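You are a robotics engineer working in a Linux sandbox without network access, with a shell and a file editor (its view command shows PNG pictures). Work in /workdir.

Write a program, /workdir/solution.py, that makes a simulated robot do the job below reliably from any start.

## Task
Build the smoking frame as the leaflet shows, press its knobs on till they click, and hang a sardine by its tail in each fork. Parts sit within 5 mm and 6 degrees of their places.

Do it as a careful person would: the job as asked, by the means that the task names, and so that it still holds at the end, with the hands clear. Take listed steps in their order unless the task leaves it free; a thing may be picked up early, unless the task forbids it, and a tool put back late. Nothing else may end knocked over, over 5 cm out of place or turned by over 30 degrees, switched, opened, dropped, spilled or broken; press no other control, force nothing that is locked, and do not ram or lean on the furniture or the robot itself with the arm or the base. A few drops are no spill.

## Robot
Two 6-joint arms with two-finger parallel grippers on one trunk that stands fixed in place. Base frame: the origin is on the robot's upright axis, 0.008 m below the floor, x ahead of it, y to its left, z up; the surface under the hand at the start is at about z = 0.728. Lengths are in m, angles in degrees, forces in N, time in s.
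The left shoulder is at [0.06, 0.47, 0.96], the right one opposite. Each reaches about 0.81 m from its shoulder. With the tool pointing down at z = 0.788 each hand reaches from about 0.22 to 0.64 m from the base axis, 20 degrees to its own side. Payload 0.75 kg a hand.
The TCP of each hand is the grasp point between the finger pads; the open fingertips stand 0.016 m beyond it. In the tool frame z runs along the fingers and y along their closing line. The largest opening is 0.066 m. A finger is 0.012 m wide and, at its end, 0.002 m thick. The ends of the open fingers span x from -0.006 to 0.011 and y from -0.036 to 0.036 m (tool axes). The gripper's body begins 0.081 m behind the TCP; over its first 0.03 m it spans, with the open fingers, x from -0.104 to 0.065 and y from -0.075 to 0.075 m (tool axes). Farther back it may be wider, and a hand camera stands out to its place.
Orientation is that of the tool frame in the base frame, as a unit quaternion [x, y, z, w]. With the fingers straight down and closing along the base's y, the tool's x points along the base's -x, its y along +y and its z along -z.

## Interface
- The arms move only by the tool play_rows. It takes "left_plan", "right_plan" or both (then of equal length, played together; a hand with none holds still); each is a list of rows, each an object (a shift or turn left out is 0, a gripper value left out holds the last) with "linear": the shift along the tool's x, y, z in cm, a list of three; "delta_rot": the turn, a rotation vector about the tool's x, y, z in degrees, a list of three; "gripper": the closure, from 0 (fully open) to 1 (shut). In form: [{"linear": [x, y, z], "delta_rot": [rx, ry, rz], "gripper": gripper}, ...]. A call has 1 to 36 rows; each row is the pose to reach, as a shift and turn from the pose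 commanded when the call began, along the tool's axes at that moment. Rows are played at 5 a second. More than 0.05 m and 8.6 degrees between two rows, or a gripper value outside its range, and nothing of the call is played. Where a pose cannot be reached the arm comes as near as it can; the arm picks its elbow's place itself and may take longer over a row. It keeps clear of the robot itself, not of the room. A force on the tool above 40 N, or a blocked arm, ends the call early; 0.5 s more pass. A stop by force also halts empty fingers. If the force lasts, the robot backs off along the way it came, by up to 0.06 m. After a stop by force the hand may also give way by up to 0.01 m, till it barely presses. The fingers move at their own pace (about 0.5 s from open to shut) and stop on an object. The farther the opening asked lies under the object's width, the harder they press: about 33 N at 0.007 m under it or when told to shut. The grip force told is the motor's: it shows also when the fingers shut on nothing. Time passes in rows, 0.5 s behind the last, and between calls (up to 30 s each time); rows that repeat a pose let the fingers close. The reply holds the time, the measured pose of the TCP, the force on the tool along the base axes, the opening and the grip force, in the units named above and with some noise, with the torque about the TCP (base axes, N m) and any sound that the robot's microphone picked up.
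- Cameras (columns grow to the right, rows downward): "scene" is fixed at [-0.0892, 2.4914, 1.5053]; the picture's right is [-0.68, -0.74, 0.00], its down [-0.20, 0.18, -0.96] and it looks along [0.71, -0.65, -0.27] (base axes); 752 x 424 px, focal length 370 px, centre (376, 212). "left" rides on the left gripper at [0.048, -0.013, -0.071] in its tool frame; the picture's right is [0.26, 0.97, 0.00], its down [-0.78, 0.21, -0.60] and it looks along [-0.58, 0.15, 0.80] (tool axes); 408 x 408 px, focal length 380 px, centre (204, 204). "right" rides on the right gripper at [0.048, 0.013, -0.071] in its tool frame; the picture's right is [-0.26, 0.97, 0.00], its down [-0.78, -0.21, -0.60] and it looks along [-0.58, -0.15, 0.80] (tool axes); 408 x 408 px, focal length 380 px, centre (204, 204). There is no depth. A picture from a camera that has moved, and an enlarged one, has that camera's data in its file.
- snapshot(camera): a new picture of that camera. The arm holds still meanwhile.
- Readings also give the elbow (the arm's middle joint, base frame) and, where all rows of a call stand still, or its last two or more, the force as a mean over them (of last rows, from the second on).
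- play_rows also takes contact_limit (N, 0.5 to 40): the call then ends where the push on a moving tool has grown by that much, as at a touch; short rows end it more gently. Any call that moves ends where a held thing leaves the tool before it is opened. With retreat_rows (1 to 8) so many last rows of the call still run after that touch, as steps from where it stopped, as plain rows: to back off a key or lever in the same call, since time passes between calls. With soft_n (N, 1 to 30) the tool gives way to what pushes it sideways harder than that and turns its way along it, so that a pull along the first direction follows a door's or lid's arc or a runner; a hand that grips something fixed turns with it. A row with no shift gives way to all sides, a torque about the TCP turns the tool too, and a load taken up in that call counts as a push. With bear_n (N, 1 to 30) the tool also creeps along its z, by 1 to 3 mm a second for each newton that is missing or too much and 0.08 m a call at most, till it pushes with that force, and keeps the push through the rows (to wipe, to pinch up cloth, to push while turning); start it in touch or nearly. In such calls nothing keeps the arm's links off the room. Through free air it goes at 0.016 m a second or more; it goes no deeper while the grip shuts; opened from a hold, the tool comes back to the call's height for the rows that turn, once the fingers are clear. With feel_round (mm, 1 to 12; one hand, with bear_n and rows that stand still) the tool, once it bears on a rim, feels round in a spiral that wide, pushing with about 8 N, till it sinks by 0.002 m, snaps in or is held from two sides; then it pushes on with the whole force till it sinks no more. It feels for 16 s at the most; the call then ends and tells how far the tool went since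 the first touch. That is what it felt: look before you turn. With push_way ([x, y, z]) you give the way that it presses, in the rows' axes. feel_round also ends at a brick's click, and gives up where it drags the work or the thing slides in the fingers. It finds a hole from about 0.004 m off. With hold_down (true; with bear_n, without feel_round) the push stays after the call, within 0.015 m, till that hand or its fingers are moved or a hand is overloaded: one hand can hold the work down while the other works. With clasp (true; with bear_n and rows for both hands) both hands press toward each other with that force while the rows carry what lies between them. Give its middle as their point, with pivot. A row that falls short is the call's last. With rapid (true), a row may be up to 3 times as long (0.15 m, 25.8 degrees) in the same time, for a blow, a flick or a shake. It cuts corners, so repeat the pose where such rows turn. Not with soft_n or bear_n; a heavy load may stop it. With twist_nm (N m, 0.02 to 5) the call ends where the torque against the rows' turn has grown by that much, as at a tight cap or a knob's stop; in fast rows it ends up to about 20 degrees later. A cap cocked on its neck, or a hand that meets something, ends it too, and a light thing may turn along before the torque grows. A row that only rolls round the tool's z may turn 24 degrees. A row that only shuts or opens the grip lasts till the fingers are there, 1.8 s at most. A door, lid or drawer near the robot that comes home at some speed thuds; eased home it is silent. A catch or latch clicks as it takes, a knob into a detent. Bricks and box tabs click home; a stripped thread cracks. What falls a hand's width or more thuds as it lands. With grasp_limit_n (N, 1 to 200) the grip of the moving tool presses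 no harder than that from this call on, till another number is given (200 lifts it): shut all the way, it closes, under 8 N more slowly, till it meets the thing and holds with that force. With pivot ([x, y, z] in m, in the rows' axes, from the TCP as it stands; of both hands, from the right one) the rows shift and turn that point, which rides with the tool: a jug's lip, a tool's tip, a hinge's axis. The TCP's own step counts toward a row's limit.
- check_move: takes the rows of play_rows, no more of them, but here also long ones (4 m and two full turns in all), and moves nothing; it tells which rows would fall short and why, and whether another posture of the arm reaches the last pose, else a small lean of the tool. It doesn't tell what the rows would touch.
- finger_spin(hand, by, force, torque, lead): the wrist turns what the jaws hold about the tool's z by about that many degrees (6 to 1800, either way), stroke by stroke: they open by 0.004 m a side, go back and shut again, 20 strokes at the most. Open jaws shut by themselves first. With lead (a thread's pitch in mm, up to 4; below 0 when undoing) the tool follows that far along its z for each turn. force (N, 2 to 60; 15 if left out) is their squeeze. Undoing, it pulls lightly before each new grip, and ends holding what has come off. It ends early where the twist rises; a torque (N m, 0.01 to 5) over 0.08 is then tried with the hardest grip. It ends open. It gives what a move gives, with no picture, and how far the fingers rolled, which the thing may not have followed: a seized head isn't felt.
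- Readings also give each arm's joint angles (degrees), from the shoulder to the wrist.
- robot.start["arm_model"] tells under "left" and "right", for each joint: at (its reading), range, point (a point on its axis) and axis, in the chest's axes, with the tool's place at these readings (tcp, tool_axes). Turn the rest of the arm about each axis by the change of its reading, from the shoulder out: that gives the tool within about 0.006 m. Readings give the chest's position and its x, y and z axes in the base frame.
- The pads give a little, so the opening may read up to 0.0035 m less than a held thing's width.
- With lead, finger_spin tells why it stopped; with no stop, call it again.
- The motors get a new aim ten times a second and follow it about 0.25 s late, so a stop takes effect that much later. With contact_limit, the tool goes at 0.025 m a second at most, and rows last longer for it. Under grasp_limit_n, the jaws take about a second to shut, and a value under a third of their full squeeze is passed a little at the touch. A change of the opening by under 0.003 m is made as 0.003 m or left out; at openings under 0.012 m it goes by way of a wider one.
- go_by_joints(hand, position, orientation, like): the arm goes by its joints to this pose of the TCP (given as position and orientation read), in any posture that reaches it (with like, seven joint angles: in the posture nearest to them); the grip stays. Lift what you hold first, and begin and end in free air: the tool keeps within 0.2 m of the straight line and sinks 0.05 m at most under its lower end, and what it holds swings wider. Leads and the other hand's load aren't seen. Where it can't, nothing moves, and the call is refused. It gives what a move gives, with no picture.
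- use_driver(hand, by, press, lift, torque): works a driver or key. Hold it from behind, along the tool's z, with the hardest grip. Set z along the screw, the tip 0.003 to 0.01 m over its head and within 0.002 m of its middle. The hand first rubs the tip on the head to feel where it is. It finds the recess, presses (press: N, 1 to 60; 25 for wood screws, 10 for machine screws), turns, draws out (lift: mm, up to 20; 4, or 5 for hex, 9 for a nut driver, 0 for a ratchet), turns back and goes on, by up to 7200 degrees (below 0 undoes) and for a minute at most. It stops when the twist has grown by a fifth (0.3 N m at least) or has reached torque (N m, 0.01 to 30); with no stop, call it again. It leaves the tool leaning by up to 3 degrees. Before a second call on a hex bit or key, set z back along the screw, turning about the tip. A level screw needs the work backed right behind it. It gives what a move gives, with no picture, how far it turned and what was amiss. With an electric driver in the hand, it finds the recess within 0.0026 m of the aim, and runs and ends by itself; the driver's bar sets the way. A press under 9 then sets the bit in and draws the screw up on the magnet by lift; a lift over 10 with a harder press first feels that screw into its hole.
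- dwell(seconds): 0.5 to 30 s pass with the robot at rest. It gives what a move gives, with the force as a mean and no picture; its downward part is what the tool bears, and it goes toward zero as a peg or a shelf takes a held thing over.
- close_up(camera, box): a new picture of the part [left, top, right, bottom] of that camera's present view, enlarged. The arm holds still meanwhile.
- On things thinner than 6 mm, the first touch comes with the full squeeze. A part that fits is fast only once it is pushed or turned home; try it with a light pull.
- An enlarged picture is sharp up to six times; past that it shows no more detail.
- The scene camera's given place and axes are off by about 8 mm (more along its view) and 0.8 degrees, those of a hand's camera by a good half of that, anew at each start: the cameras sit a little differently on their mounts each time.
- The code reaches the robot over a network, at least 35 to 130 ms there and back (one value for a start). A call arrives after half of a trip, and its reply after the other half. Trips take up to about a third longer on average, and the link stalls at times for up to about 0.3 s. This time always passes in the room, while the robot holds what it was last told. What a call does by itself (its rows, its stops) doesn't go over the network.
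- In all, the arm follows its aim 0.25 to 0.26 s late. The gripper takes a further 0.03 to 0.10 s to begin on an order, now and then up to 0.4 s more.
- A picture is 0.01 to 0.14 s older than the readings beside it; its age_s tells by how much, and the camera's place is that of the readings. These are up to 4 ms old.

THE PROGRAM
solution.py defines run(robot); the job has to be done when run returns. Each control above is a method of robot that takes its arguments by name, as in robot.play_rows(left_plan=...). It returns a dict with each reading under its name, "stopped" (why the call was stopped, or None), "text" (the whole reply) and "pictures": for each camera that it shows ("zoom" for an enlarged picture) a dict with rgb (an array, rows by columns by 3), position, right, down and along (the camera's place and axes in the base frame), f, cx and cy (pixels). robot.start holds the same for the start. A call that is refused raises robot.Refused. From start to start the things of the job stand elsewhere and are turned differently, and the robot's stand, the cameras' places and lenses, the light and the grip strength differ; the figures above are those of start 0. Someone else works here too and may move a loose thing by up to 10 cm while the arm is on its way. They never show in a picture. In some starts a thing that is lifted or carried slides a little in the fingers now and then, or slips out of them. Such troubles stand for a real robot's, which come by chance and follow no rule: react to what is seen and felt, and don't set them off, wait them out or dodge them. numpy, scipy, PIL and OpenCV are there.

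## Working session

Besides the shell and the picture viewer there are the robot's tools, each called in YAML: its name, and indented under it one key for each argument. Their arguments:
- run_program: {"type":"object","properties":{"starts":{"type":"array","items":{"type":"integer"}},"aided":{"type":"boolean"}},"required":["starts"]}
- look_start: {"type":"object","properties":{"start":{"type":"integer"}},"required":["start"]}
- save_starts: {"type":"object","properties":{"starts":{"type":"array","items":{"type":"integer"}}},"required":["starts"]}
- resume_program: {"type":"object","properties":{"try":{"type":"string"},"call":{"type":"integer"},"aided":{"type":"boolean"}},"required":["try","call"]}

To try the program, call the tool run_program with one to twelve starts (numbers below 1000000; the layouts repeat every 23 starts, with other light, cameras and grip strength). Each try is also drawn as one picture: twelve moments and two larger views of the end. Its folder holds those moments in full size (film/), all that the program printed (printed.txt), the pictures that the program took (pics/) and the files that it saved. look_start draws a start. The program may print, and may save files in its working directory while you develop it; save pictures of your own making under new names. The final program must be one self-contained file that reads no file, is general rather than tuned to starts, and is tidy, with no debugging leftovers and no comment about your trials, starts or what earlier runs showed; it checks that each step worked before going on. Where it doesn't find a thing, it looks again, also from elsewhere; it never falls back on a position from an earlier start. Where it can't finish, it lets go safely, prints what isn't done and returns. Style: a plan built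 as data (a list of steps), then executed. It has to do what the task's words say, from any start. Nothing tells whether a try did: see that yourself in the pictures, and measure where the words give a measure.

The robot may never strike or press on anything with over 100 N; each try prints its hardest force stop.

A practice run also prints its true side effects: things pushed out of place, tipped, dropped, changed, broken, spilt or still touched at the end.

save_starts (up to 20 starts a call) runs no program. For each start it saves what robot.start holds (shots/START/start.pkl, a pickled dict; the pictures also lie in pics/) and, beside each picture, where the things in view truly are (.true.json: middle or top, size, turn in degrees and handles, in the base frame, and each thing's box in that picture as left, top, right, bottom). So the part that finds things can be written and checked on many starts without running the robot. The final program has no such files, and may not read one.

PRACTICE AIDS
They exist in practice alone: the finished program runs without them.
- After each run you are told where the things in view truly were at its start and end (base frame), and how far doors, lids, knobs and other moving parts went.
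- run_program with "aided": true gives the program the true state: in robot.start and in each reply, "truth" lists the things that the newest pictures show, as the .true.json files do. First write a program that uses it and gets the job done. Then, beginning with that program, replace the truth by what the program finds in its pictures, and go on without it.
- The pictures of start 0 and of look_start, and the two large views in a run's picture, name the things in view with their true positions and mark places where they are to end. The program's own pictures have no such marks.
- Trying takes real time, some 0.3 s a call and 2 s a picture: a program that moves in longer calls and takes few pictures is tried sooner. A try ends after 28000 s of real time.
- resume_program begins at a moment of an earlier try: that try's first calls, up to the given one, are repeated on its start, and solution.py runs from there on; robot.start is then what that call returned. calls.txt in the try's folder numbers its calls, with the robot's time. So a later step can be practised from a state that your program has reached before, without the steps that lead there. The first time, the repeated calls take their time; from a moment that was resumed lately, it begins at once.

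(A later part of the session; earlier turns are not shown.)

```bash
cd /workdir && cat src/e_room.py src/f_survey.py
```

```text
# ---------------------------------------------------------------------------
# The room: what the arms have to keep clear of, and ways through it
# ---------------------------------------------------------------------------

def gripper_balls():
    """Balls (x, y, z, radius, share of the opening) that cover the gripper in the tool's frame."""
    balls = []
    for side in (1, -1):
        for xs, y, z, r in (((-1, 3, 7.4), 0.8, 15, 1.1), ((-1.5, 7), 2.5, 10, 2.1), ((-3, 7), 4.8, 2, 3.5),
                            ((-6, 8), 7.8, -9, 5.5), ((-9, 8), 12.5, -25, 8.5), ((-15, 12), 16, -42, 11),
                            ((-19, 0, 18), 18, -58, 12), ((-10, 8), 18, -76, 13)):
            balls += [(x, side * y, z, r, side * 500) for x in xs]
    balls += [(x, y, -100, 20, 0) for x in (-15, 12) for y in (-58, -29, 0, 29, 58)]
    balls += [(-84, y, z, 22, 0) for y in (-8, 8) for z in (-105, -130)]
    balls += [(-50, 0, -135, 25, 0), (0, 0, -140, 38, 0), (0, 0, -195, 42, 0), (54, -13, -80, 15, 0), (54, 13, -80, 15, 0)]
    return np.array(balls, float) * MM


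def block(T, low, high):
    """An obstacle: a box given by two corners (mm) in the frame T."""
    low, high = vec(*low) * MM, vec(*high) * MM
    return inv(T @ pose((low + high) / 2)), np.abs(high - low) / 2


def distances(blocks, points):
    """How far each point is from the nearest of the blocks; below zero inside one."""
    frames, halves = blocks
    x, y, z = (np.abs(frames[:, k, :3] @ points.T + frames[:, k, 3:]) - halves[:, k, None] for k in range(3))
    outside = np.maximum(x, 0) ** 2 + np.maximum(y, 0) ** 2 + np.maximum(z, 0) ** 2
    return np.sqrt(outside.min(0)) + np.minimum(np.maximum(np.maximum(x, y), z).min(0), 0)


def bundle(blocks):
    return [np.array(part) for part in zip(*blocks)]


class Room:
    GRIPPER = gripper_balls()
    TRUNK_FRONT, TRUNK_TOP = 0.18, 0.833
    TRUNK = [block(pose((TRUNK_FRONT, 0, TRUNK_TOP)), (-580, -620, -58), (0, 620, 0)),
             block(np.eye(4), (-300, -90, 833), (-90, 90, 1600))]
    CLUTTER = 0.03   # a thing of this height may lie anywhere

    def __init__(self, arms):
        self.arms = arms
        self.table = 0.722
        self.things, self.mat = [], None
        self.unknown = [block(pose((0, 0, self.table)), (590, -1500, 0), (1500, 1500, 280)),
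                        block(pose((0, 0, self.table)), (0, -1500, 0), (1500, 1500, 80))]
        self.rng = np.random.default_rng(0)

    def all(self, kind):
        return [thing for thing in self.things if thing.kind is kind]

    def other(self, arm):
        return next(a for a in self.arms if a is not arm)

    def hand_balls(self, tool, width):
        centres = self.GRIPPER[:, :3] + np.outer(self.GRIPPER[:, 4], EY) * width
        return np.column_stack([apply(tool, centres), self.GRIPPER[:, 3]])

    def balls(self, arm, q, width, load=None):
        tool, points, _ = arm.kin.chain(q)
        links = np.vstack([np.linspace(points[1], points[2], 7)[2:], np.linspace(points[2], points[3], 9)[1:]])
        balls = [self.hand_balls(tool, width), np.column_stack([links, np.full(len(links), 0.042)])]
        if load is not None:
            balls.append(np.column_stack([apply(tool, load[:, :3]), load[:, 3]]))
        return np.vstack(balls)

    def blocks(self, without):
        return bundle(self.TRUNK + self.unknown + [b for t in self.things if t not in without for b in t.blocks()])

    def gauge(self, arm=None, without=(), floor=0.0):
        """A function that tells how much room each of some balls has; with an arm, the other arm counts."""
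        blocks = self.blocks(without)
        if arm is not None:
            other = self.other(arm)
            rival = np.vstack([self.balls(other, q, other.width) for q in [other.q] + other.bound_for])

        def room(balls):
            distance = np.minimum(distances(blocks, balls[:, :3]), balls[:, 2] - self.table - floor)
            if arm is not None:
                distance = np.minimum(distance, (cdist(balls[:, :3], rival[:, :3]) - rival[:, 3]).min(1) - 0.02)
            return distance - balls[:, 3]
        return room


class Route:
    """The search for postures that lead an arm, with what it holds, through free air to a goal."""

    MARGIN = 0.03
    BACKMOST = -45 * DEG                  # how far a shoulder may lean back
    SWING = vec(1, 1, 1, 0.5, 0.5, 0.4)   # how much each joint moves the hand

    def __init__(self, room, arm, goal):
        self.room, self.arm, self.rng = room, arm, room.rng
        self.gauge = room.gauge(arm, [arm.held], Room.CLUTTER)
        self.load = arm.held.load() if arm.held else np.zeros((0, 4))
        self.start, self.goal = arm.q, goal
        self.ends = [(q, self.clearance(q) - 2 * MM) for q in (self.start, goal)]

    def clearance(self, q):
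        balls = self.room.balls(self.arm, q, self.arm.width if self.arm.held else Arm.OPEN, self.load)
        links, load = np.split(balls[len(Room.GRIPPER):], [len(balls) - len(Room.GRIPPER) - len(self.load)])
        return min(self.gauge(balls).min(), cdist(links[:, :3], load[:, :3]).min(initial=1) - 0.05)

    def free(self, a, b):
        """Whether the way between two postures has room; near a tight end, it only has to lead out."""
        steps = np.linspace(b, a, 2 + int(np.abs((b - a) * self.SWING).max() / DEG))
        return all(self.clearance(q) >= min([self.MARGIN] + [has + 0.04 * np.abs(q - end).max() for end, has in self.ends])
                   for q in [b, *self.rng.permutation(steps[1:])])

    def allows(self, q):
        return q is not None and self.arm.kin.slack(q) > 5 * DEG and abs(q[4]) > 15 * DEG and q[1] > self.BACKMOST

    def escapes(self, q):
        """Postures above and behind this one."""
        T, kin = self.arm.kin.forward(q), self.arm.kin
        inward = unit((kin.shoulder - T[:3, 3]) * (1, 1, 0))
        return [kin.nearest(shifted(T, by * way), q) for by in (0.05, 0.1, 0.2) for way in (EZ, EZ + inward, -T[:3, 2])]

    def find(self):
        """Grow a tree of ways from each end till two meet; None if they don't."""
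        if self.free(self.start, self.goal):
            return [self.goal]
        trees = [[self.start]], [[self.goal]]
        first = [q for pair in zip(self.escapes(self.start), self.escapes(self.goal)) for q in pair]
        for k in range(2500):
            tree, facing = trees[k % 2], trees[1 - k % 2]
            q = first[k] if k < len(first) else (
                tree[self.rng.integers(len(tree))][-1] + self.rng.normal(size=6) * self.rng.uniform(2, 20) * DEG / self.SWING)
            if not self.allows(q):
                continue
            near, far = (min(ways, key=lambda way: norm((way[-1] - q) * self.SWING)) for ways in (tree, facing))
            if self.free(near[-1], q):
                tree.append(near + [q])
                if self.free(far[-1], q):
                    way = near + [q] + far[::-1]
                    return self.shortened(way[::-1] if k % 2 else way)
                if len(tree) > 150:
                    break
        return None

    def shortened(self, way):
        if len(way) == 1:
            return []
        k = next(k for k in range(len(way) - 1, 0, -1) if k == 1 or self.free(way[0], way[k]))
        return [way[k]] + self.shortened(way[k:])


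# ---------------------------------------------------------------------------
# Looking: calibration of both arms on the frame's base, and finding the things
# ---------------------------------------------------------------------------

def greenness(rgb):
    """1 on the table's green mat, 0 on grey, white and black things."""
    r, g, b = np.moveaxis(rgb, -1, 0)
    return np.clip(((2 * g - r - b) / (r + g + b + 20) - 0.08) / 0.1, 0, 1)


def sharpness(lens, camera, points):
    """How well a camera sees these points on the table, from 0 to 1."""
    rays = camera[:3, 3] - points
    over_trunk = points[..., 0] + rays[..., 0] * (Room.TRUNK_TOP - points[..., 2]) / rays[..., 2] > Room.TRUNK_FRONT
    steep_and_near = np.clip(rays[..., 2] / norm(rays), 0, 1) * np.minimum(0.42 / norm(rays), 1)
    return lens.shows(apply(inv(camera), points)) * over_trunk * steep_and_near ** 2


class Chart:
    """A grid on the table, onto which pictures are projected."""

    WAYS = np.array([(math.cos(k * math.pi / 12), math.sin(k * math.pi / 12), 0) for k in range(12)])

    def __init__(self, low, high, cell):
        self.low, self.cell = vec(*low), cell
        self.xy = np.stack(np.meshgrid(*(np.arange(a, b, cell) for a, b in zip(low, high)), indexing="ij"), -1)

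    def points(self, z):
        return np.dstack([self.xy, np.full(self.xy.shape[:2], z)])

    def distances(self, blocks, z):
        return distances(blocks, self.points(z).reshape(-1, 3)).reshape(self.xy.shape[:2])

    def at(self, values, xy):
        """The values of the cells nearest to these points."""
        cells = np.clip(np.round((xy - self.low) / self.cell).astype(int), 0, np.subtract(values.shape, 1))
        return values[cells[..., 0], cells[..., 1]]

    def plain(self, pictures, z):
        """On a plane, 1 where something covers the mat, -1 where the mat shows and 0 where unseen."""
        weights = [sharpness(p, p.camera, self.points(z)) for p in pictures]
        total = sum((1 - 2 * greenness(p.sample(p.project(self.points(z))))) * w for p, w in zip(pictures, weights))
        return (total / (sum(weights) + 1e-3)).astype(np.float32)

    def patches(self, plain, half_size, count):
        """The places and turns of the likeliest rectangles of this size that have mat round them."""
        reach = math.ceil((norm(half_size) + 0.03) / self.cell)
        grid = np.stack(np.meshgrid(*[np.arange(-reach, reach + 1) * self.cell] * 2, indexing="ij"), -1)
        yaws, scores = np.arange(0, 180, 4) * DEG, []
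        for yaw in yaws:
            out = (np.abs(grid @ rot(EZ * yaw)[:2, :2]) - half_size).max(2) / MM
            inner, outer = out < -3, (out > 6) & (out < 26)
            kernel = (inner / inner.sum() - outer / outer.sum()).astype(np.float32)
            scores.append(cv2.filter2D(plain, -1, kernel, borderType=cv2.BORDER_CONSTANT))
        return [(x, y, yaw) for _, x, y, yaw in self.peaks(np.max(scores, 0), yaws[np.argmax(scores, 0)], 0.06, count)]

    def peaks(self, scores, yaws, apart, count):
        """The highest scores, each with its place and its turn."""
        tops = np.argwhere(scores >= ndimage.maximum_filter(scores, 2 * round(apart / self.cell) + 1))
        tops = tops[np.argsort(-scores[tuple(tops.T)])[:count]]
        return [(scores[i, j], *self.xy[i, j], yaws[i, j]) for i, j in tops]

    def matches(self, pictures, kind, rest, allowed, count):
        """The likeliest poses of a thing that rests so, turned, on an allowed cell."""
        eye = apply(inv(rest), 9 * EZ)
        points, steps = kind.shape.outline(eye)
        length = norm((steps @ rest[:3, :3].T)[:, :2]) * ~kind.shape.hides(eye, points)
        heights = apply(rest, points)[:, 2]
        length *= np.abs(heights - np.median(heights[length > 0])) < 0.012
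        keep = np.searchsorted(np.cumsum(length), (np.arange(90) + 0.5) / 90 * length.sum())
        points, steps = apply(rest, points[keep]), steps[keep] @ rest[:3, :3].T
        inside = np.resize(apply(rest, kind.balls[:, :3]), (25, 3))
        z, radius = np.percentile(points[:, 2], 70), norm(points[:, :2]).max()
        edges, pad = self.edges(pictures, z), math.ceil(radius / self.cell) + 1
        layers = np.pad([*(edges - 0.6 * edges.mean(0)), 0.5 * self.plain(pictures, z)], ((0, 0), (pad, pad), (pad, pad)))
        rows, columns = self.xy.shape[:2]
        best, yaws = np.full((2, rows, columns), -1e9, np.float32)
        for yaw in np.arange(0, 2 * math.pi, 1.3 * self.cell / radius):
            ways = np.round((np.arctan2(steps[:, 1], steps[:, 0]) + yaw) * 12 / math.pi).astype(int) % 12
            cells = np.round(np.vstack([points, inside]) @ rot(-EZ * yaw) / self.cell).astype(int) + pad
            total = np.zeros_like(best)
            for (i, j, _), k in itertools.zip_longest(cells, ways, fillvalue=12):
                total += layers[k, i:i + rows, j:j + columns]
            yaws[total > best] = yaw
            best = np.maximum(best, total)
        return [flat_pose(x, y, 0, yaw) @ rest for _, x, y, yaw in self.peaks(best - 100 * ~allowed, yaws, 0.012, count)]

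    def edges(self, pictures, z):
        """For twelve ways on a plane, how much the pictures agree that an edge runs that way through each cell."""
        points = self.points(z)
        total, weights = np.zeros((12,) + points.shape[:2], np.float32), 0.15
        for p in pictures:
            weight = sharpness(p, p.camera, points)
            cells = np.nonzero(weight > 0.1)
            seen = apply(inv(p.camera), points[cells]).astype(np.float32)
            if len(seen):
                maps = p.edge_maps(max(1, round(0.7 * self.cell * p.f / np.median(seen[:, 2]))))
                u, v = (p.pixels(seen) + 0.5).astype(int).T
                for k, way in enumerate(self.WAYS @ p.camera[:3, :3]):
                    du, dv = (way[:2] - seen[:, :2] * (way[2] / seen[:, 2:])).T
                    across = np.round(np.arctan2(-du, dv) * (12 / math.pi)).astype(int) % 12
                    total[k][cells] += weight[cells] * maps[across, v, u]
                weights = weights + weight * (weight > 0.1)
        return (total / weights).astype(np.float32)


class Lookout:
    PARKED = vec(-15, -35, 95, 0, 95, 0) * DEG
    JITTER = np.repeat((0.2 * MM, 0.04 * DEG), 3)
    VIEWS = 10

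    def __init__(self, robot):
        self.robot = robot
        self.arms = [Arm(robot, "left"), Arm(robot, "right")]
        self.room = Room(self.arms)
        self.rng = np.random.default_rng(1)
        self.album = [arm.lens for arm in self.arms]

    def travel(self, arm, goal, insist=True):
        """Take the arm to a posture through free air; if need be, an idle other arm makes way."""
        way, other = Route(self.room, arm, goal).find(), self.room.other(arm)
        if way is None and insist and not other.bound_for:
            self.park(other, False)
            way = Route(self.room, arm, goal).find()
        if way is None:
            raise Trouble(f"no free way for the {arm.side} arm")
        arm.go(way, None if arm.held else arm.OPEN)

    def park(self, arm, insist=True):
        if np.abs(arm.q - self.PARKED).max() > 10 * DEG:
            self.travel(arm, self.PARKED, insist)

    def viewpoints(self, arm, target, distances, steepest=90, flattest=40, count=150):
        """Free postures from which the camera sees the target above the fingers."""
        gauge, found = self.room.gauge(arm, floor=Room.CLUTTER), []
        for _ in range(count * 25):
            rise = math.asin(self.rng.uniform(math.sin(flattest * DEG), math.sin(steepest * DEG)))
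            back = rot(EZ * self.rng.uniform(0, 2 * math.pi)) @ vec(math.cos(rise), 0, math.sin(rise))
            R = axes_zy(-back, self.rng.normal(size=3)) @ rot(-EX * 9 * DEG)
            tool = pose(target + back * self.rng.uniform(*distances), R) @ inv(arm.mount())
            for q in arm.kin.solutions(tool, 10 * DEG):
                if abs(q[4]) > 22 * DEG and abs(q[3]) < 110 * DEG and arm.steady(q) and gauge(self.room.balls(arm, q, arm.OPEN)).min() > 0.05:
                    found.append(q)
            if len(found) >= count:
                break
        return found

    def fit_fingers(self, arm):
        """Find how the camera sits on its mount from where the fingers show."""
        pictures = [p for p in self.album if p.arm is arm]

        def sightings(shift):
            return [Sighting(p, FINGERS[side], lambda x, p=p, side=side: arm.finger_place(side, p.width, x + shift))
                    for p in pictures for side in FINGERS]

        for p in pictures:
            p.screens = []
        rim = np.array([(x, side * y, z) for side in (1, -1) for x, y, z in FINGER_INSIDE + FINGER_OUTSIDE]) * MM
        rim[:, 1] += np.repeat((0.5, -0.5), len(rim) // 2) * pictures[0].width
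        sign = np.tile([1] * len(FINGER_INSIDE) + [-1] * len(FINGER_OUTSIDE), 2)
        light = np.log(np.max([p.smooth.max(2) for p in pictures], 0) + 10).clip(0, 4.7)
        shifts = np.array(list(itertools.product(np.arange(-14, 14.1, 1.0), repeat=3))) * MM
        pixels = pictures[0].pixels(apply(inv(arm.stated_mount), rim - shifts[:, None]))
        shift = np.r_[shifts[np.argmin(pictures[0].sample(pixels, light) @ sign)], 0, 0, 0]
        x, _ = refine(sightings(shift), np.zeros(6), arm.DOUBT[:6] * (1, 1, 1, 0.2, 0.2, 0.2), (6, 4, 2.5, 1.5, 1))
        arm.errors[:6] = x + shift
        for p in pictures:
            arm.register(p)

    def fit_base(self, picture, guess, reach):
        """The base as this picture alone shows it, looked for within reach pixels of the guess."""
        start, fits = inv(picture.camera) @ guess, []
        for roll in np.arange(-(reach // 15), reach // 15 + 1) * 2.5 * DEG:
            T = pose(rotation=rot(unit(start[:3, 3]) * roll)) @ start
            shift, _ = slide([Sighting(picture, BASE.shape, lambda x: T)], None, reach)
            T = pose(rotation=picture.swing(T[:3, 3], shift)) @ T
            fit = Sighting(picture, BASE.shape, lambda x, T=T: T @ twist(x))
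            fit.x, _ = refine([fit], np.zeros(6), np.repeat((0.01, 0.04), 3) * min(1, reach / 20),
                              (4, 2.5, 1.5, 1.0, 0.7)[2 * (reach < 6):])
            fit.agreed = fit.support(fit.x, 0.7)
            fit.score = fit.agreed.sum() / (len(fit.agreed) + 40)
            fit.found = picture.camera @ fit.place(fit.x)
            fits.append(fit)
        return max(fits, key=lambda fit: fit.score)

    def spot_base(self, picture):
        """The best fit of the base among the plate-sized patches on the mat in one picture."""
        chart = Chart((0.15, -1.0), (1.0, 1.0), 0.005)
        plain = chart.plain([picture], self.room.table + PLATE_TOP * MM)
        fits = [self.fit_base(picture, flat_pose(x, y, self.room.table, yaw + flip), 15)
                for x, y, yaw in chart.patches(plain, vec(0.21, 0.055), 3) for flip in (0, math.pi)]
        return max(fits, key=lambda fit: fit.score)

    @staticmethod
    def discord(fit):
        """A function that tells, in six sigmas, how far errors and a base's place are from a fit."""
        p, use = fit.picture, np.flatnonzero(fit.agreed > 0.4)[::2]
        T = fit.place(fit.x)
        lands = p.pixels(apply(T, fit.points[use]))

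        def misses(S):
            return ((p.pixels(apply(S, fit.points[use])) - lands) * fit.normal[use]).sum(1)
        ways, rates, _ = np.linalg.svd(slopes(lambda x: misses(twist(x) @ T), np.zeros(6), Lookout.JITTER), full_matrices=False)
        weights = (ways / np.hypot(rates, 1.0)).T
        return lambda x: weights @ misses(inv(p.arm.camera(p.motors, x[:-4])) @ flat_pose(*x[-4:]))

    def unknowns(self, arm):
        """Where the arm's errors and the base's place stand among all unknowns."""
        n = len(Arm.DOUBT)
        return np.r_[np.arange(n) + n * self.arms.index(arm), np.arange(4) + 2 * n]

    def adjust(self, fits, base):
        """Solve for both arms' errors and the base's place; returns it and the remaining doubt."""
        doubt = np.r_[Arm.DOUBT, Arm.DOUBT, 0.05, 0.05, 0.015, 0.2]
        guess = np.r_[np.zeros(len(doubt) - 4), base[:2, 3], self.room.table, yaw_of(base)]
        x = np.r_[self.arms[0].errors, self.arms[1].errors, base[:3, 3], yaw_of(base)]
        tips = np.array([(4, 33, 15), (4, -33, 15)]) * MM
        terms = [(fit.picture.arm, self.discord(fit)) for fit in fits]
        terms += [(arm, lambda x, arm=arm: (apply(arm.mount(x) @ inv(arm.seen_mount), tips) - tips).ravel() / (0.3 * MM))
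                  for arm in self.arms]
        for _ in range(6):
            rates = [slopes(term, x[self.unknowns(arm)], doubt[self.unknowns(arm)]) for arm, term in terms]
            misses = [term(x[self.unknowns(arm)]) for arm, term in terms]
            step = None
            for _ in range(6):
                H, g = np.eye(len(x)), (guess - x) / doubt
                for (arm, _), J, miss in zip(terms, rates, misses):
                    index = self.unknowns(arm)
                    trust = 1 if step is None else 1 / (1 + np.mean((miss + J @ step[index]) ** 2) / 4)
                    H[np.ix_(index, index)] += trust * J.T @ J
                    g[index] -= trust * J.T @ miss
                step = np.linalg.solve(H, g)
            x = x + step * doubt
            if np.abs(step).max() < 0.3:
                break
        self.misses = [np.sqrt(np.mean(term(x[self.unknowns(arm)]) ** 2)) for arm, term in terms]  # DEBUG
        for arm in self.arms:
            arm.learn(x[self.unknowns(arm)][:-4])
        for picture in self.album:
            picture.arm.register(picture)
        return flat_pose(*x[-4:]), np.linalg.inv(H) * np.outer(doubt, doubt)

    def telling_view(self, arm, candidates, base, covariance):
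        """The candidate posture whose picture of the base is least foreseeable, and by how many pixels."""
        index = self.unknowns(arm)
        spread = np.linalg.cholesky(covariance[np.ix_(index, index)])
        x, zero = np.r_[arm.errors, base[:3, 3], yaw_of(base)], np.zeros(len(index))
        lens, rated = arm.lens, []
        for k in self.rng.permutation(len(candidates))[:40]:
            q = candidates[k]

            def pixels(y):
                e = x + spread @ y
                return lens.pixels(apply(inv(arm.camera(q - x[6:12], e[:-4])) @ flat_pose(*e[-4:]), BASE.balls[:, :3])).ravel()
            J = slopes(pixels, zero, zero + 1)
            blur = math.sqrt(np.mean(np.sum(J ** 2, 1)))
            gain = np.linalg.slogdet(np.eye(len(J)) + J @ J.T / 0.4 ** 2)[1]
            rated.append((gain - 0.4 * np.abs(q - arm.q).max(), k, blur))
        _, k, blur = max(rated)
        return candidates.pop(k), blur

    def find_base(self):
        """Look over the table from above till a picture shows the base well."""
        fits = []
        for y in (0.12, 0.4, -0.1, 0.25):
            for arm in self.arms:
                side = np.sign(arm.kin.shoulder[1])
                eye = vec(0.27, side * max(y, 0.2), self.room.table + 0.48)
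                view = vec(0.56, side * y, self.room.table) - eye
                tool = pose(eye, axes_zy(view, EX) @ rot(-EX * 7 * DEG)) @ inv(arm.mount())
                self.travel(arm, arm.kin.nearest(tool, self.PARKED))
                self.album.append(arm.snapshot())
                self.fit_fingers(arm)
                fits.append(self.spot_base(self.album[-1]))
            best = max(fits, key=lambda fit: fit.score)
            if best.score > 0.55:
                break
        if best.score < 0.4:
            raise Trouble("the frame's base is not to be seen")
        return best

    def calibrate(self):
        """Look at the base from many postures, which shows the arms' errors and the table's height."""
        fits = [self.find_base()]
        for arm in self.arms:
            arm.seen_mount = arm.mount()
        base, covariance = self.adjust(fits, flat_pose(*fits[0].found[:2, 3], self.room.table, yaw_of(fits[0].found)))
        for arm in sorted(self.arms, key=lambda a: a is not fits[0].picture.arm):
            self.park(self.room.other(arm))
            far = max(0.6, norm(base[:3, 3] - arm.kin.shoulder) - 0.25)
            candidates = self.viewpoints(arm, base[:3, 3], (0.3, far), flattest=20, count=300)
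            candidates.sort(key=lambda q: -min(6, arm.lens.shows(apply(inv(arm.kin.forward(q) @ arm.mount()) @ base, BASE.balls[:, :3])).sum()))
            del candidates[120:]
            for _ in range(min(self.VIEWS, len(candidates))):
                q, blur = self.telling_view(arm, candidates, base, covariance)
                try:
                    self.travel(arm, q)
                except Trouble:
                    continue
                self.album.append(arm.snapshot())
                fit = self.fit_base(self.album[-1], base, int(np.clip(3 * blur, 8, 75)))
                if fit.score > 0.45:
                    fits.append(fit)
                    base, covariance = self.adjust(fits, base)
            self.fit_fingers(arm)
            arm.seen_mount = arm.mount()
            base, covariance = self.adjust(fits, base)
        fits = [self.fit_base(picture, base, 4) for picture in self.album[2:]]
        fits = [fit for fit in fits if fit.score > 0.45]
        base, _ = self.adjust(fits, base)
        print(np.round(self.misses, 1), base[:3, 3], yaw_of(base) / DEG)
        self.room.table = base[2, 3]
        return base

    def sweep(self, points, views):
        """Take pictures till these points on the table are each seen well two or three times."""
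        wanted, pictures = np.full(len(points), 2.2), []
        for arm in self.arms:
            other = self.room.other(arm)
            own = norm(points - arm.kin.shoulder) < norm(points - other.kin.shoulder)
            if not (wanted * own).any():
                continue
            self.park(other)
            targets = points[self.rng.choice(np.flatnonzero(own), 30)]
            postures = [q for target in targets for q in self.viewpoints(arm, target, (0.33, 0.6), flattest=42, count=6)]
            seen = np.array([sharpness(arm.lens, arm.kin.forward(q) @ arm.mount(), points) for q in postures])
            for _ in range(min(len(postures), math.ceil(views * own.mean()))):
                gains = np.minimum(seen, wanted) @ (wanted * (0.4 + own))
                k = np.argmax(gains / (1 + 0.08 * np.abs(np.array(postures) - arm.q).max(1)))
                if gains[k] < 0.02 * len(points):
                    break
                with contextlib.suppress(Trouble):
                    self.travel(arm, postures[k])
                    pictures.append(arm.snapshot())
                    wanted = np.maximum(wanted - seen[k], 0)
                seen[k] = 0
        return pictures
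```

```bash
cd /workdir && cat src/g_eyes.py src/h_steps.py
```

```text
class Eyes(Lookout):
    """Close looks at things that are known roughly."""

    def screens(self, arm, without=()):
        """The shapes, with their poses, that may hide something from this arm's camera."""
        other = self.room.other(arm)
        fingers = [(FINGERS[side], other.tool @ pose((0, side * other.width / 2, 0))) for side in FINGERS]
        things = [(t.kind.shape, t.pose) for t in self.room.things if t not in without and t.kind.shape.solids]
        return [(HAND, other.tool)] + fingers + things

    def stands(self, arm, subjects, spots, rises, used):
        """Two postures, other than the used ones, from which the camera sees the spots from ways well apart."""
        middles = np.array([spot.mean(0) for spot in spots])
        probes, owners = [], []
        for thing, spot in itertools.product(subjects, spots):
            points = apply(thing.pose, thing.kind.shape.outline(apply(inv(thing.pose), arm.kin.shoulder))[0])
            points = points[norm(points - spot.mean(0)) < 0.6 * norm(spot - spot.mean(0)).max()]
            if len(points):
                probes.append(self.rng.choice(points, 20))
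                owners += [thing] * 20
        probes, target, other = np.vstack(probes), middles.mean(0), self.room.other(arm)
        screens = [(shape, inv(T), np.array([T is not thing.pose for thing in owners])) for shape, T in self.screens(arm)]
        links = self.room.balls(other, other.q, other.width)[len(Room.GRIPPER):]

        def merit(camera):
            eye = camera[:3, 3]
            hidden = ~arm.lens.shows(apply(inv(camera), probes))
            hidden |= (cdist(np.linspace(eye, target, 20), links[:, :3]) < links[:, 3] + 0.01).any()
            for shape, T, foreign in screens:
                hidden |= shape.hides(apply(T, eye), apply(T, probes), MM) & foreign
            hidden = hidden.reshape(-1, 20).mean(1)
            framed = arm.lens.shows(apply(inv(camera), np.vstack(spots))).mean()
            rise = np.arcsin(unit(eye - middles)[:, 2]) / DEG
            astray = np.abs(rise - np.clip(rise, *rises)).max() / 15
            return 2 * framed - 3 * (hidden.mean() + hidden.max()) - 2 * norm(eye - middles).max() - astray

        far = max(0.55, norm(target - arm.kin.shoulder) - 0.3)
        postures = [arm.q] * int(arm.steady(arm.q)) + self.viewpoints(arm, target, (0.2, far), rises[1], rises[0], 120)
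        if not postures:
            raise Trouble(f"the {arm.side} arm has nowhere to look from")
        cameras, postures = np.array([arm.kin.forward(q) @ arm.mount() for q in postures]), np.array(postures)
        merits = np.array([merit(camera) for camera in cameras])
        for picture in used:
            merits -= 0.5 * np.exp(-(norm(cameras[:, :3, 3] - picture.camera[:3, 3]) / 0.08) ** 2)
        ways = unit(cameras[:, :3, 3] - middles[:, None])
        apart = np.sqrt(np.clip(1 - (ways @ ways.transpose(0, 2, 1)) ** 2, 0, 0.75)).min(0)
        first = merits - 0.25 * np.abs(postures - arm.q).max(1)
        pairs = first[:, None] + merits + 4 * apart - 0.25 * cdist(postures, postures, "chebyshev")
        return list(postures[list(np.unravel_index(pairs.argmax(), pairs.shape))])

    def photograph(self, arm, subjects, spots, rises, used=()):
        """A close picture of each spot from each of two new stands."""
        for attempt in range(3):
            pictures = []
            try:
                for q in self.stands(arm, subjects, spots, rises, used):
                    if np.abs(q - arm.q).max() > DEG:
                        self.travel(arm, q)
                    pictures += [arm.close_up(spot) for spot in spots]
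                return pictures
            except Trouble:
                if attempt == 2:
                    raise

    def measure(self, pictures, thing, frame, sigma, least=0.45):
        """Update a thing's pose from pictures, within about sigma in a frame; returns the fit."""
        screens = self.screens(pictures[0].arm, thing.members)
        fit = Fit(thing.kind.shape, pictures, thing.pose, frame, sigma, screens)
        if fit.score < 0.6:
            wide = Fit(thing.kind.shape, pictures, thing.pose, frame, np.minimum(5 * vec(*sigma), 20), screens)
            fit = wide if wide.score > max(fit.score + 0.1, 0.45) else fit
        if fit.score < least:
            raise Lost(thing)
        thing.pose = fit.pose
        return fit


class Finder(Eyes):
    """Finds things whose places are not known."""

    # How many there are of each kind, and how high above the table they are kept (mm).
    STOCK = {BOARD: (2, 0), BAR: (1, 14), TROUGH: (2, 0), SARDINE: (6, 5), CRADLE: (2, 0), POST: (2, 10), KNOB: (2, 0)}

    def mark_out(self, pictures):
        """Find the mat and the leaflet's stand on it; whatever lies well beyond the mat is kept clear of."""
        room, chart = self.room, Chart((0.15, -1.1), (1.1, 1.1), 0.005)
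        plain = chart.plain(pictures, room.table)
        labels, _ = ndimage.label(ndimage.binary_opening(plain < -0.5, iterations=3))
        green = labels == 1 + np.argmax(np.bincount(labels.ravel())[1:])
        centre, size, angle = cv2.minAreaRect(chart.xy[green].astype(np.float32))
        mat, half = flat_pose(*centre, room.table, angle * DEG), vec(*size) / 2 / MM
        room.mat = bundle([block(mat, (*-half, -999), (*half, 999))])
        room.unknown = [block(mat @ spin(EZ, 90 * k), (half[k % 2] + 120, -1500, 0), (2000, 1500, 280))
                        for k in range(4) if (mat @ spin(EZ, 90 * k))[0, 0] > -0.7]
        plain[chart.distances(room.mat, room.table) > 0] = -1
        plain[chart.distances(bundle(room.all(BASE)[0].blocks()), room.table) < 0.01] = -1
        (x, y, yaw), = chart.patches(np.sign(plain - 0.8), vec(0.21, 0.095), 1)
        room.things.append(Thing(LEAFLET, flat_pose(x, y, room.table, yaw)))

    def examine(self, kind, where, pictures, without):
        """The score of a thing near this pose in the pictures, and the thing; a slim one is tried both ways round."""
        middle = Thing(kind, where).middle
        views = sorted(pictures, key=lambda p: -sharpness(p, p.camera, apply(where, kind.balls[:, :3])).mean())[:5]
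        screens = [(t.kind.shape, t.pose) for t in self.room.things if t.kind.shape.solids and t not in without]
        fits = []
        for turn in (0, math.pi) if kind in (POST, SARDINE) else (0,):
            guess, sigma = turned(where, EZ * turn, middle), (4, 4, 4) + kind.sway
            if kind is SARDINE and any(board.covers(apply(guess, -0.02 * EX)) for board in self.room.all(BOARD)):
                guess, sigma = flat_pose(*guess[:2, 3], self.room.table + 19 * MM, yaw_of(guess)), (4, 4, 0.5, 1, 0.5, 3)
            fits.append(Fit(kind.shape, views, guess, pose(middle, guess[:3, :3]), sigma, screens))
        best = max(fits, key=lambda fit: fit.score)
        return best.score, Thing(kind, best.pose)

    def inspect(self, thing, without):
        """Close pictures of a doubtful thing."""
        arm = min(self.arms, key=lambda arm: norm(arm.kin.shoulder - thing.middle) + 0.3 * bool(arm.held))
        self.park(self.room.other(arm))
        return self.photograph(arm, [thing], [thing.extent()], (45, 90))

    def search(self, kind, rests, chart, pictures, count, least, without=(), anywhere=False):
        """Up to so many things of a kind, not known yet, that rest so above the table and have the least score."""
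        room = self.room
        rivals = [t for t in room.things if t not in without and (t.kind not in (BOARD, CRADLE, REST) or t.kind is kind)]
        allowed = chart.distances(room.mat, room.table) < -0.012
        if not anywhere:
            allowed &= chart.distances(bundle(b for t in rivals for b in t.blocks()), room.table + 0.007) > 0.012
        guesses = [where for rest in rests for where in chart.matches(pictures, kind, shifted(rest, room.table * EZ), allowed, count + 2)]
        if kind is POST:
            guesses += [cradle.pose @ offset(x, 0, 10) @ POST.rests[0] for cradle in room.all(CRADLE) for x in both_ways(12.5)]
        found, spare_looks = [], 2
        for score, thing in sorted((self.examine(kind, where, pictures, without) for where in guesses), key=lambda pair: -pair[0]):
            inside = np.mean(distances(bundle(b for t in rivals + found for b in t.blocks()), thing.balls()[:, :3]) < 0)
            if score > 0.35: print('   ', kind.name, round(score, 2), round(inside, 2), thing.middle)  # DEBUG
            if score > 0.25 and inside < 0.2 and len(found) < count and spare_looks:
                if score < 0.55:
                    score, thing = self.examine(kind, thing.pose, self.inspect(thing, without), without)
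                    print('     inspected', round(score, 2), thing.middle)  # DEBUG
                if score > least:
                    found.append(thing)
                else:
                    spare_looks -= 1
        return found

    def take_stock(self, chart, pictures, least):
        """Add the things that the pictures show; True if none is missing."""
        room = self.room
        for kind, (count, height) in self.STOCK.items():
            if len(room.all(kind)) < count:
                room.things += self.search(kind, [offset(z=height) @ kind.rests[0]], chart, pictures, count - len(room.all(kind)), least)
        for bar in room.all(BAR)[len(room.all(REST)):]:
            room.things.append(Thing(REST, flat_pose(*bar.pose[:2, 3], room.table, yaw_of(bar.pose))))
        return all(len(room.all(kind)) == count for kind, (count, _) in self.STOCK.items())

    def survey(self):
        """Find everything on the table, with new looks for what is missing; returns the frame's base."""
        room = self.room
        base = Thing(BASE, self.calibrate())
        room.things.append(base)
        low, high = (0.2, base.pose[1, 3] - 0.68), (0.88, base.pose[1, 3] + 0.68)
        pictures = self.album[2:]
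        for least in (0.5, 0.46, 0.42):
            pictures += self.sweep(Chart(low, high, 0.03).points(room.table).reshape(-1, 3), 18)
            if room.mat is None:
                self.mark_out(pictures)
            if self.take_stock(Chart(low, high, 0.003), pictures, least):
                break
        return base

    def relocate(self, thing):
        """Look for a thing round where it was last, farther and farther out."""
        room, kind = self.room, thing.kind
        rests = [offset(z=height) @ rest for height in sorted({0, self.STOCK.get(kind, (1, 0))[1]}) for rest in kind.rests]
        reach = np.ptp(thing.extent(0), axis=0).max() / 2
        for radius, views, least in ((0.11, 5, 0.52), (0.25, 9, 0.48), (1.2, 20, 0.44)):
            low = np.maximum(thing.middle[:2] - radius - reach, (0.18, -0.9))
            high = np.minimum(thing.middle[:2] + radius + reach, (1.0, 1.0))
            points = Chart(low, high, 0.03).points(room.table).reshape(-1, 3)
            pictures = self.sweep(points[(distances(room.mat, points) < 0) & (cdist(points[:, :2], thing.balls()[:, :2]).min(1) < radius)], views)
            found = self.search(kind, rests, Chart(low, high, 0.003), pictures, 1, least, thing.members, anywhere=radius < 1)
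            if found:
                thing.pose = found[0].pose
                return
        raise Lost(thing)


# ---------------------------------------------------------------------------
# The steps of the job: where each thing goes, by which ways, and what is looked at
# ---------------------------------------------------------------------------

class Way:
    """A thing's poses, measured from its place.

    The entry leads to the three poses of the core: the thing is looked at in the first, aimed finely
    in the second, and is in its place in the third. The close eases it into the pose in which it is let go.
    """

    def __init__(self, core, cost=0.0, entry=(), close=()):
        self.entry, self.core, self.close, self.cost = entry, core, close, cost
        self.path = [*entry, *core, *close]


def hanging_ways(hanging):
    """A sardine's ways into a fork: from the fork's side, or tail first through the frame and back."""
    ways = []
    for turn, yaw in itertools.product(SARDINE.turns, both_ways(0, 12, 22)):
        def poses(pitch, *points):
            return [offset(y=y, z=z) @ spin(EZ, yaw) @ spin(EX, pitch) @ hanging @ turn for y, z in points]
        core, close = ((-42, 5), (-33, 5), (2, 3.5)), poses(0, (2, 3.5), (2, 0.5))
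        ways += [Way(poses(0, *core), (yaw / 12) ** 2, close=close),
                 Way(poses(22, *core), (yaw / 12) ** 2 + 5, poses(22, (100, -25), (65, -40), (-42, -40)), close)]
    return ways


class Step:
    """One thing brought to its place, x millimetres along the frame."""

    kind = None
    tip = (0, 0, 0)               # the thing's point that has to meet its place
    slack = (0.8, 0.8, 1.8)       # how finely that point is aimed, mm
    twist_slack = (0.7, 0.7, 5)   # and the thing's turn, degrees
    upright = np.eye(4)           # its pose in its place
    play = (2, 2, 3, 2, 2, 0)     # how far it is likely to settle from that, mm and degrees
    allowed = (3.5, 3.5, 3.5, 4, 4, 4)   # and how far it may
    slip = (3, 1.5, 2, 1.5, 3, 1.5)      # how far it is likely to be off in the hand
    rises = (10, 45)              # how steeply the other hand looks down on it, degrees
    ways = []

    def __init__(self, frame, x=0):
        self.frame, self.x = frame, x
        self.thing, self.watcher, self.done, self.tries = None, None, False, 0

    def __str__(self):
        return f"the {self.kind.name} at {self.x:+.0f} mm along the frame"

    def mates(self):
        """The parts that the thing goes into or onto."""
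        return [self.frame.base] + self.frame.parts(TROUGH)

    def sight_place(self, measure):
        """Measure the place and tie the pictures' cameras to it."""
        self.frame.sight(measure, [self.frame.base], self.place(), (2.5, 2.5, 2, 0, 0, 0.2))

    def finish(self, arm):
        """What has to be done at the place before letting go."""

    def seat(self, thing):
        """The pose that the thing has in its place, turned as nearly as it is now."""
        return min((self.place() @ self.upright @ turn for turn in self.kind.turns), key=lambda T: gap(T, thing.pose)[1])


class StandPost(Step):
    kind = POST
    ways = [Way([offset(z=z) @ turn for z in (46, 33, 3)]) for turn in SPINS]

    def place(self):
        return self.frame.base.pose @ offset(self.x, SOCKET_Y, PLATE_TOP)

    def spots(self, post):
        return [self.frame.base.around(self.x, SOCKET_Y, SOCKET_TOP, 55), post.around(0, 0, COLLAR, 50)]


class LayTrough(Step):
    kind = TROUGH
    slack, twist_slack, rises = (1.2, 1.2, 2), (1.5, 1.0, 0.8), (30, 70)
    play, allowed = (2, 2, 2, 3, 1.5, 1.5), (4.2, 4.2, 2.6, 4, 1.8, 4)
    ways = [Way([offset(y=25 * np.sign(tilt), z=z) @ spin(EX, -tilt) @ offset(y=-25 * np.sign(tilt)) @ turn
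                 for z in (32, 9, 1.5)], abs(tilt) / 6) for turn in SPINS[::9] for tilt in both_ways(0, 6, 12, 18, 24)]

    def place(self):
        return self.frame.base.pose @ offset(self.x, SEAT_Y, PLATE_TOP)

    def spots(self, trough):
        return [trough.around(x, 0, 12, 70) for x in (-60, 60)]


class LayBar(Step):
    kind = BAR
    twist_slack, rises = (1.0, 0.45, 0.3), (20, 60)
    play, allowed = (1, 1, 3, 3, 0.8, 0.3), (3.5, 3.5, 3.5, 10, 1.2, 1.2)
    ways = [Way([offset(z=z) for z in (40, 29, 3)])]

    def mates(self):
        return self.frame.parts(POST)

    def place(self):
        a, b = (self.frame.part(POST, x) for x in both_ways(SOCKET_X))
        a, b = (post.point(0, 0, POST_LENGTH) - EZ * (POST_LENGTH - COLLAR) * MM for post in (a, b))
        return flat_pose(*(a + b) / 2, math.atan2(*(b - a)[1::-1]))

    def spots(self, bar):
        return [post.around(0, 0, POST_LENGTH, 50) for post in self.mates()]

    def sight_place(self, measure):
        for post in self.mates():
            measure(post, post.pose, (0.7, 0.7, 1.5, 0.8, 0.8, 0)).anchor(post.pose)


class PressKnob(Step):
    kind = KNOB
    rises = (0, 30)
    ways = [Way([offset(z=z) @ turn for z in (30, 20, 8)]) for turn in SPINS]

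    def mates(self):
        return [self.frame.part(POST, self.x), self.frame.part(BAR)]

    def place(self):
        return self.frame.part(POST, self.x).pose @ offset(z=COLLAR + BAR_HEIGHT)

    def spots(self, knob):
        return [self.frame.part(POST, self.x).around(0, 0, POST_LENGTH, 55)]

    def sight_place(self, measure):
        self.frame.sight(measure, self.mates(), self.place(), (2, 2, 1.5, 0.3, 0.3, 0.3))
        with contextlib.suppress(Lost):
            measure(self.frame.part(POST, self.x), self.place(), (0.5, 0.5, 0.3, 0.1, 0.1, 0))

    def finish(self, arm):
        rest = arm.aim
        for force in (14, 20, 26, 32, 36):
            if re.search("heard.*(snap|click)", arm.bear(-EZ * force, rest)):
                return
        raise Trouble("the knob did not click")


class HangSardine(Step):
    kind = SARDINE
    tip = (NECK, 0, 0)
    slack, twist_slack, rises = (1, 2, 1.5), (3, 3, 4), (18, 55)
    upright = pose(rotation=axes_zy(EY, EX)) @ offset(-NECK)
    play, allowed = (1.5, 5, 2, 3, 3, 8), (6, 22, 7, 20, 20, 45)
    slip = (3, 1.5, 2, 6, 4, 5)
    ways = hanging_ways(upright)

    def mates(self):
        return self.frame.parts(BAR)

    def place(self):
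        return self.frame.part(BAR).pose @ offset(self.x, -24, 2)

    def spots(self, sardine):
        fork = self.frame.part(BAR).around(self.x, -30, 5, 60)
        return [np.vstack([sardine.around(NECK + 8, 0, 0, 60), fork]), sardine.around(-65, 0, 0, 65)]

    def sight_place(self, measure):
        self.frame.sight(measure, self.mates(), self.place(), (2, 2.5, 1.5, 1.5, 0.3, 0.4))


PLAN = ([(StandPost, x) for x in both_ways(SOCKET_X)]
        + [(LayTrough, x) for x in both_ways(SEAT_X)]
        + [(LayBar, 0)]
        + [(PressKnob, x) for x in both_ways(SOCKET_X)]
        + [(HangSardine, x) for x in sorted(FORKS, key=abs, reverse=True)])


class Frame:
    """The smoking frame, as far as it is built."""

    def __init__(self):
        self.base = None
        self.steps = [step(self, x) for step, x in PLAN]

    def open_steps(self):
        return [step for step in self.steps if not step.done]

    def whole(self):
        return [self.base] + [step.thing for step in self.steps if step.thing]

    def group(self, parts):
        """Some parts as one rigid thing, in the base's frame."""
        group = Thing(copy.copy(BASE), self.base.pose)
        group.kind.shape, group.members = Shape(), parts
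        for part in parts:
            group.kind.shape.add(part.kind.shape, inv(group.pose) @ part.pose)
        return group

    def move(self, where, parts):
        """Take note that these parts have moved as the base would by going there."""
        change = where @ inv(self.base.pose)
        for part in parts:
            part.pose = change @ part.pose

    def sight(self, measure, parts, about, sigma):
        """Measure the frame, or its swaying top, by some parts, and tie the pictures' cameras to them."""
        try:
            fit = measure(self.group(parts), about, sigma)
        except Lost:
            raise Lost(self.base) from None
        where = between(self.base.pose, fit.pose, 0.5 if norm(fit.x[:3]) < 5 * MM else 1)
        self.move(where, [part for part in self.whole() if self.base in parts or part.kind not in (BASE, TROUGH)])
        fit.anchor(where)

    def parts(self, kind):
        return [step.thing for step in self.steps if step.kind is kind and step.thing]

    def part(self, kind, x=0):
        return next(step.thing for step in self.steps if step.kind is kind and step.x == x)
```

```bash
cd /workdir && cat src/i_plan.py
```

```text
# ---------------------------------------------------------------------------
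# Choosing the arm, the grip and the way for a step
# ---------------------------------------------------------------------------

Option = collections.namedtuple("Option", "cost postures way")
Choice = collections.namedtuple("Choice", "cost arm thing grip pick")
BACK_OFF = offset(z=-60)


def lifted(tool):
    """The tool's poses that lift a thing clear."""
    return [shifted(tool, 0.025 * EZ), shifted(tool @ BACK_OFF, 0.025 * EZ)]


class Planner:
    FOOTING = 0.17   # how far from its middle the base rubs on the mat

    def __init__(self, room):
        self.room, self.rng = room, np.random.default_rng(2)
        self.whim = 0   # chance added to costs, so that a step that failed is tried in another way

    @staticmethod
    def strain(arm, q):
        """How ill a posture suits fine work."""
        return ((20 * DEG / q[4]) ** 6 + (32 * DEG / (q[2] - arm.kin.crank)) ** 4
                + (8 * DEG / arm.kin.slack(q)) ** 2 + 2 * (not arm.steady(q)))

    def rate(self, arm, tools, opening, gauge, way=None):
        """The best postures that take the tool through these poses, or None."""
        options = []
        for q in arm.kin.solutions(tools[0]):
            run = [q]
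            for T in tools[1:]:
                q = arm.kin.nearest(T, q)
                if q is None or np.abs(q - run[-1]).max() > 50 * DEG or q[4] * run[0][4] < 0:
                    break
                run.append(q)
            else:
                options.append(Option(max(self.strain(arm, q) for q in run) + 0.1 * (q[3] ** 2 + q[5] ** 2), run, way))
        best = min(options, key=lambda option: option.cost, default=None)
        if best is None or best.cost > 15:
            return None
        balls = np.vstack([self.room.balls(arm, q, opening) for q in best.postures])
        swelling = (gauge(balls) / balls[:, 3]).min()
        if swelling < 0.15:
            return None
        return best._replace(cost=best.cost + 5 * max(1 - swelling, 0) ** 2 + self.whim * self.rng.random())

    def lift(self, arm, where, grip, gauge):
        """How the arm takes a thing up from this pose with a grip, or lays it down there; None if it can't."""
        tool = where @ grip.tool
        if tool[2, 2] > -0.45 or abs(tool[2, 1]) > 0.7:
            return None
        option = self.rate(arm, [tool @ BACK_OFF, tool] + lifted(tool), grip.opening, gauge, where)
        return option and option._replace(cost=option.cost + grip.cost + 6 * tool[2, 1] ** 2)

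    def picks(self, arm, thing):
        """For each grip with which the arm can take the thing up, how."""
        gauge = self.room.gauge(without=[thing])
        options = {k: self.lift(arm, thing.pose, grip, gauge) for k, grip in enumerate(thing.kind.grips)}
        return {k: option for k, option in options.items() if option}

    def putting(self, arm, step):
        """A function that tells how the arm can put a thing in its place with a grip, if it can."""
        place, gauge, known = step.place(), self.room.gauge(without=[arm.held]), {}

        def best(grip, ways=step.ways):
            options = []
            for way in ways:
                tools = [place @ T @ grip.tool for T in way.path]
                key = (tools[0].round(4) + 0.0).tobytes()
                if key not in known:
                    known[key] = self.rate(arm, tools + [tools[-1] @ BACK_OFF], grip.opening, gauge)
                if known[key]:
                    options.append(known[key]._replace(cost=known[key].cost + way.cost, way=way))
            return min(options, key=lambda option: option.cost, default=None)
        return best

    def table(self, steps, things):
        """For each step and each thing, the best choice or None."""
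        choices = [[[] for _ in things] for _ in steps]
        for arm in self.room.arms:
            picks = [self.picks(arm, thing) for thing in things]
            for step, row in zip(steps, choices):
                putting = self.putting(arm, step)
                puts = {k: putting(step.kind.grips[k]) for k in set().union(*picks)}
                for thing, options, cell in zip(things, picks, row):
                    cell += [Choice(pick.cost + puts[k].cost, arm, thing, step.kind.grips[k], pick)
                             for k, pick in options.items() if puts[k]]
        return [[min(cell, key=lambda choice: choice.cost, default=None) for cell in row] for row in choices]

    def choose(self, steps, things):
        """The choice, if any, for the first of these steps such that the other things suit the rest, and the things in that order."""
        if not things:
            raise Trouble(f"no {steps[0].kind.name} is to be seen")
        table = self.table(steps[:len(things)], things)
        _, order = optimize.linear_sum_assignment([[choice.cost if choice else 100 for choice in row] for row in table])
        return table[0][order[0]], [things[k] for k in order]

    def roundabout(self, step, things):
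        """How to take up one of the things so that it can be handed over for the step, or None."""
        for thing in things:
            holds = [Choice(pick.cost, arm, thing, thing.kind.grips[k], pick)
                     for arm in self.room.arms for k, pick in self.picks(arm, thing).items()]
            with contextlib.suppress(Trouble):
                return self.relay(step, holds)[0]
        return None

    def tracks(self, parts, point):
        """The ways, as poses a centimetre apart, on which the first of some joined parts slides when this point of it is drawn."""
        thing, blocks = parts[0], self.room.blocks(parts)
        rim = thing.kind.shape.outline(apply(inv(thing.pose), 9 * EZ))[0][::12]
        least = np.minimum(distances(blocks, apply(thing.pose, rim)) - MM, 8 * MM)
        for heading in SPINS:
            track, pull = [thing.pose], 0.01 * heading[:3, 0]
            while len(track) < 14:
                across = np.cross(EZ, track[-1][:3, :3] @ point)
                turn = across @ pull / (across @ across + self.FOOTING ** 2) if thing.kind is BASE else 0
                where = shifted(turned(track[-1], EZ * turn, apply(track[-1], point)), pull)
                points = apply(where, rim)
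                if np.any(distances(blocks, points) < least) or distances(self.room.mat, points).max() > 0:
                    break
                track = track + [where]
                if len(track) > 3 and len(track) % 2 == 0:
                    yield track

    def drag(self, parts, fault):
        """How to slide some joined parts so that the fault of the first one's pose gets much smaller, or None."""
        thing, best, tracks = parts[0], None, {}
        for part, arm in itertools.product(parts, self.room.arms):
            gauge, free = self.room.gauge(without=[part]), self.room.gauge(without=parts)
            for grip in part.kind.handles if part is thing or part.kind is POST else ():
                tool = part.pose @ grip.tool
                start = tool[2, 2] < -0.4 and self.rate(arm, [tool @ BACK_OFF, tool], grip.opening, gauge)
                if not start:
                    continue
                local = inv(thing.pose) @ tool
                point = tuple(apply(local, vec(2.5, 0, 9) * MM).round(2))
                if point not in tracks:
                    tracks[point] = sorted(((fault(track[-1]) + len(track) / 5, track) for track in self.tracks(parts, point)
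                                            if fault(track[-1]) < fault(thing.pose) - 3), key=lambda pair: pair[0])
                for cost, track in tracks[point]:
                    tools = [where @ local for where in track]
                    if best and cost + grip.cost + start.cost > best.cost:
                        break
                    if grip.width or unit((tool - tools[-1])[:2, 3]) @ unit(tool[:2, 2]) > 0.9:
                        option = self.rate(arm, [tool @ BACK_OFF] + tools[1::2] + [tools[-1] @ BACK_OFF], grip.opening, free, track)
                        cost += grip.cost + max(start.cost, option.cost) if option else math.inf
                        if cost < (best.cost if best else math.inf):
                            best = Choice(cost, arm, part, grip, option._replace(way=[inv(tool) @ T for T in tools[1:]]))
        return best

    def draw_nearer(self, things):
        """How to slide one of these things toward a hand that can't take it up where it lies, or None."""
        for thing in things:
            tools = np.array([grip.tool for grip in thing.kind.grips if (thing.pose @ grip.tool)[2, 2] < -0.8]).reshape(-1, 4, 4)
            wrists = tools[:, :3, 3] - tools[:, :3, 2] * self.room.arms[0].kin.hand
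            shoulders = [arm.kin.shoulder for arm in self.room.arms]
            choice = self.drag([thing], lambda where: 200 * max(cdist(apply(where, wrists), shoulders).min(initial=1) - 0.54, 0))
            if choice:
                return choice
        return None

    def bring_round(self, frame):
        """How to slide the frame nearer, and to lie across the way ahead with its forks toward the robot if they nearly are."""
        base = frame.base
        ends = vec((SOCKET_X, 0, 0), (-SOCKET_X, 0, 0)) * MM
        goal = apply(flat_pose(0.44, *base.pose[1:3, 3], math.pi / 2 * np.sign(base.pose[1, 0] - 0.6)), ends)
        return self.drag(frame.whole(), lambda where: 200 * norm(((apply(where, ends) - goal) * (1, 0.5, 0)).ravel()))

    def landings(self, thing):
        """Poses in which the thing can be laid on the mat with room round it, the nearer ones first."""
        room, rng, chart = self.room, np.random.default_rng(3), Chart((0.1, -1.1), (1.1, 1.1), 0.005)
        free = np.minimum(chart.distances(room.blocks([thing]), room.table + 0.01), -chart.distances(room.mat, room.table) - 0.01)
        spots = rng.uniform((0.25, -0.7, 0), (0.75, 0.7, 2 * math.pi), (60000, 3))
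        found = []
        for rest in thing.kind.rests[:2]:
            x, y, _, radius = thing.balls(rest).T
            balls = (spots[:, :1] + 1j * spots[:, 1:2]) + (x + 1j * y) * np.exp(1j * spots[:, 2:])
            fits = spots[(chart.at(free, np.dstack([balls.real, balls.imag])) - radius).min(1) > 0.015]
            _, unlike = np.unique((fits / (0.03, 0.04, 20 * DEG)).round(), axis=0, return_index=True)
            found += [flat_pose(x, y, room.table, yaw) @ rest for x, y, yaw in fits[unlike]]
        return sorted(found, key=lambda where: norm(where[:2, 3] - (0.3, 0)) + 0.15 * rng.random())

    def relay(self, step, holds):
        """The best of these holds on a thing, and how to lay it down so that a hand can go on to its place."""
        if not holds:
            raise Trouble(f"no hand can take up the {step.kind.name}")
        thing, found = holds[0].thing, []
        gauge = self.room.gauge(without=[thing])
        onward = [(put.cost, arm, grip) for arm in self.room.arms
                  for grip, put in zip(step.kind.grips, map(self.putting(arm, step), step.kind.grips)) if put]
        onward.sort(key=lambda way: way[0] + way[2].cost)
        holds = sorted(holds, key=lambda hold: hold.cost)
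        for where in self.landings(thing):
            ups = ((cost, self.lift(arm, where, grip, gauge)) for cost, arm, grip in onward)
            up = next((cost + option.cost for cost, option in ups if option), None)
            for hold in holds if up else []:
                turn = min(step.kind.turns, key=lambda T: (where @ T @ hold.grip.tool)[2, 2])
                down = self.lift(hold.arm, where @ turn, hold.grip, gauge)
                if down:
                    found.append((hold.cost + down.cost + up, hold, down))
                    break
            if len(found) >= 25:
                break
        if not found:
            raise Trouble(f"there is nowhere to hand the {step.kind.name} over")
        return min(found, key=lambda way: way[0])[1:]
```

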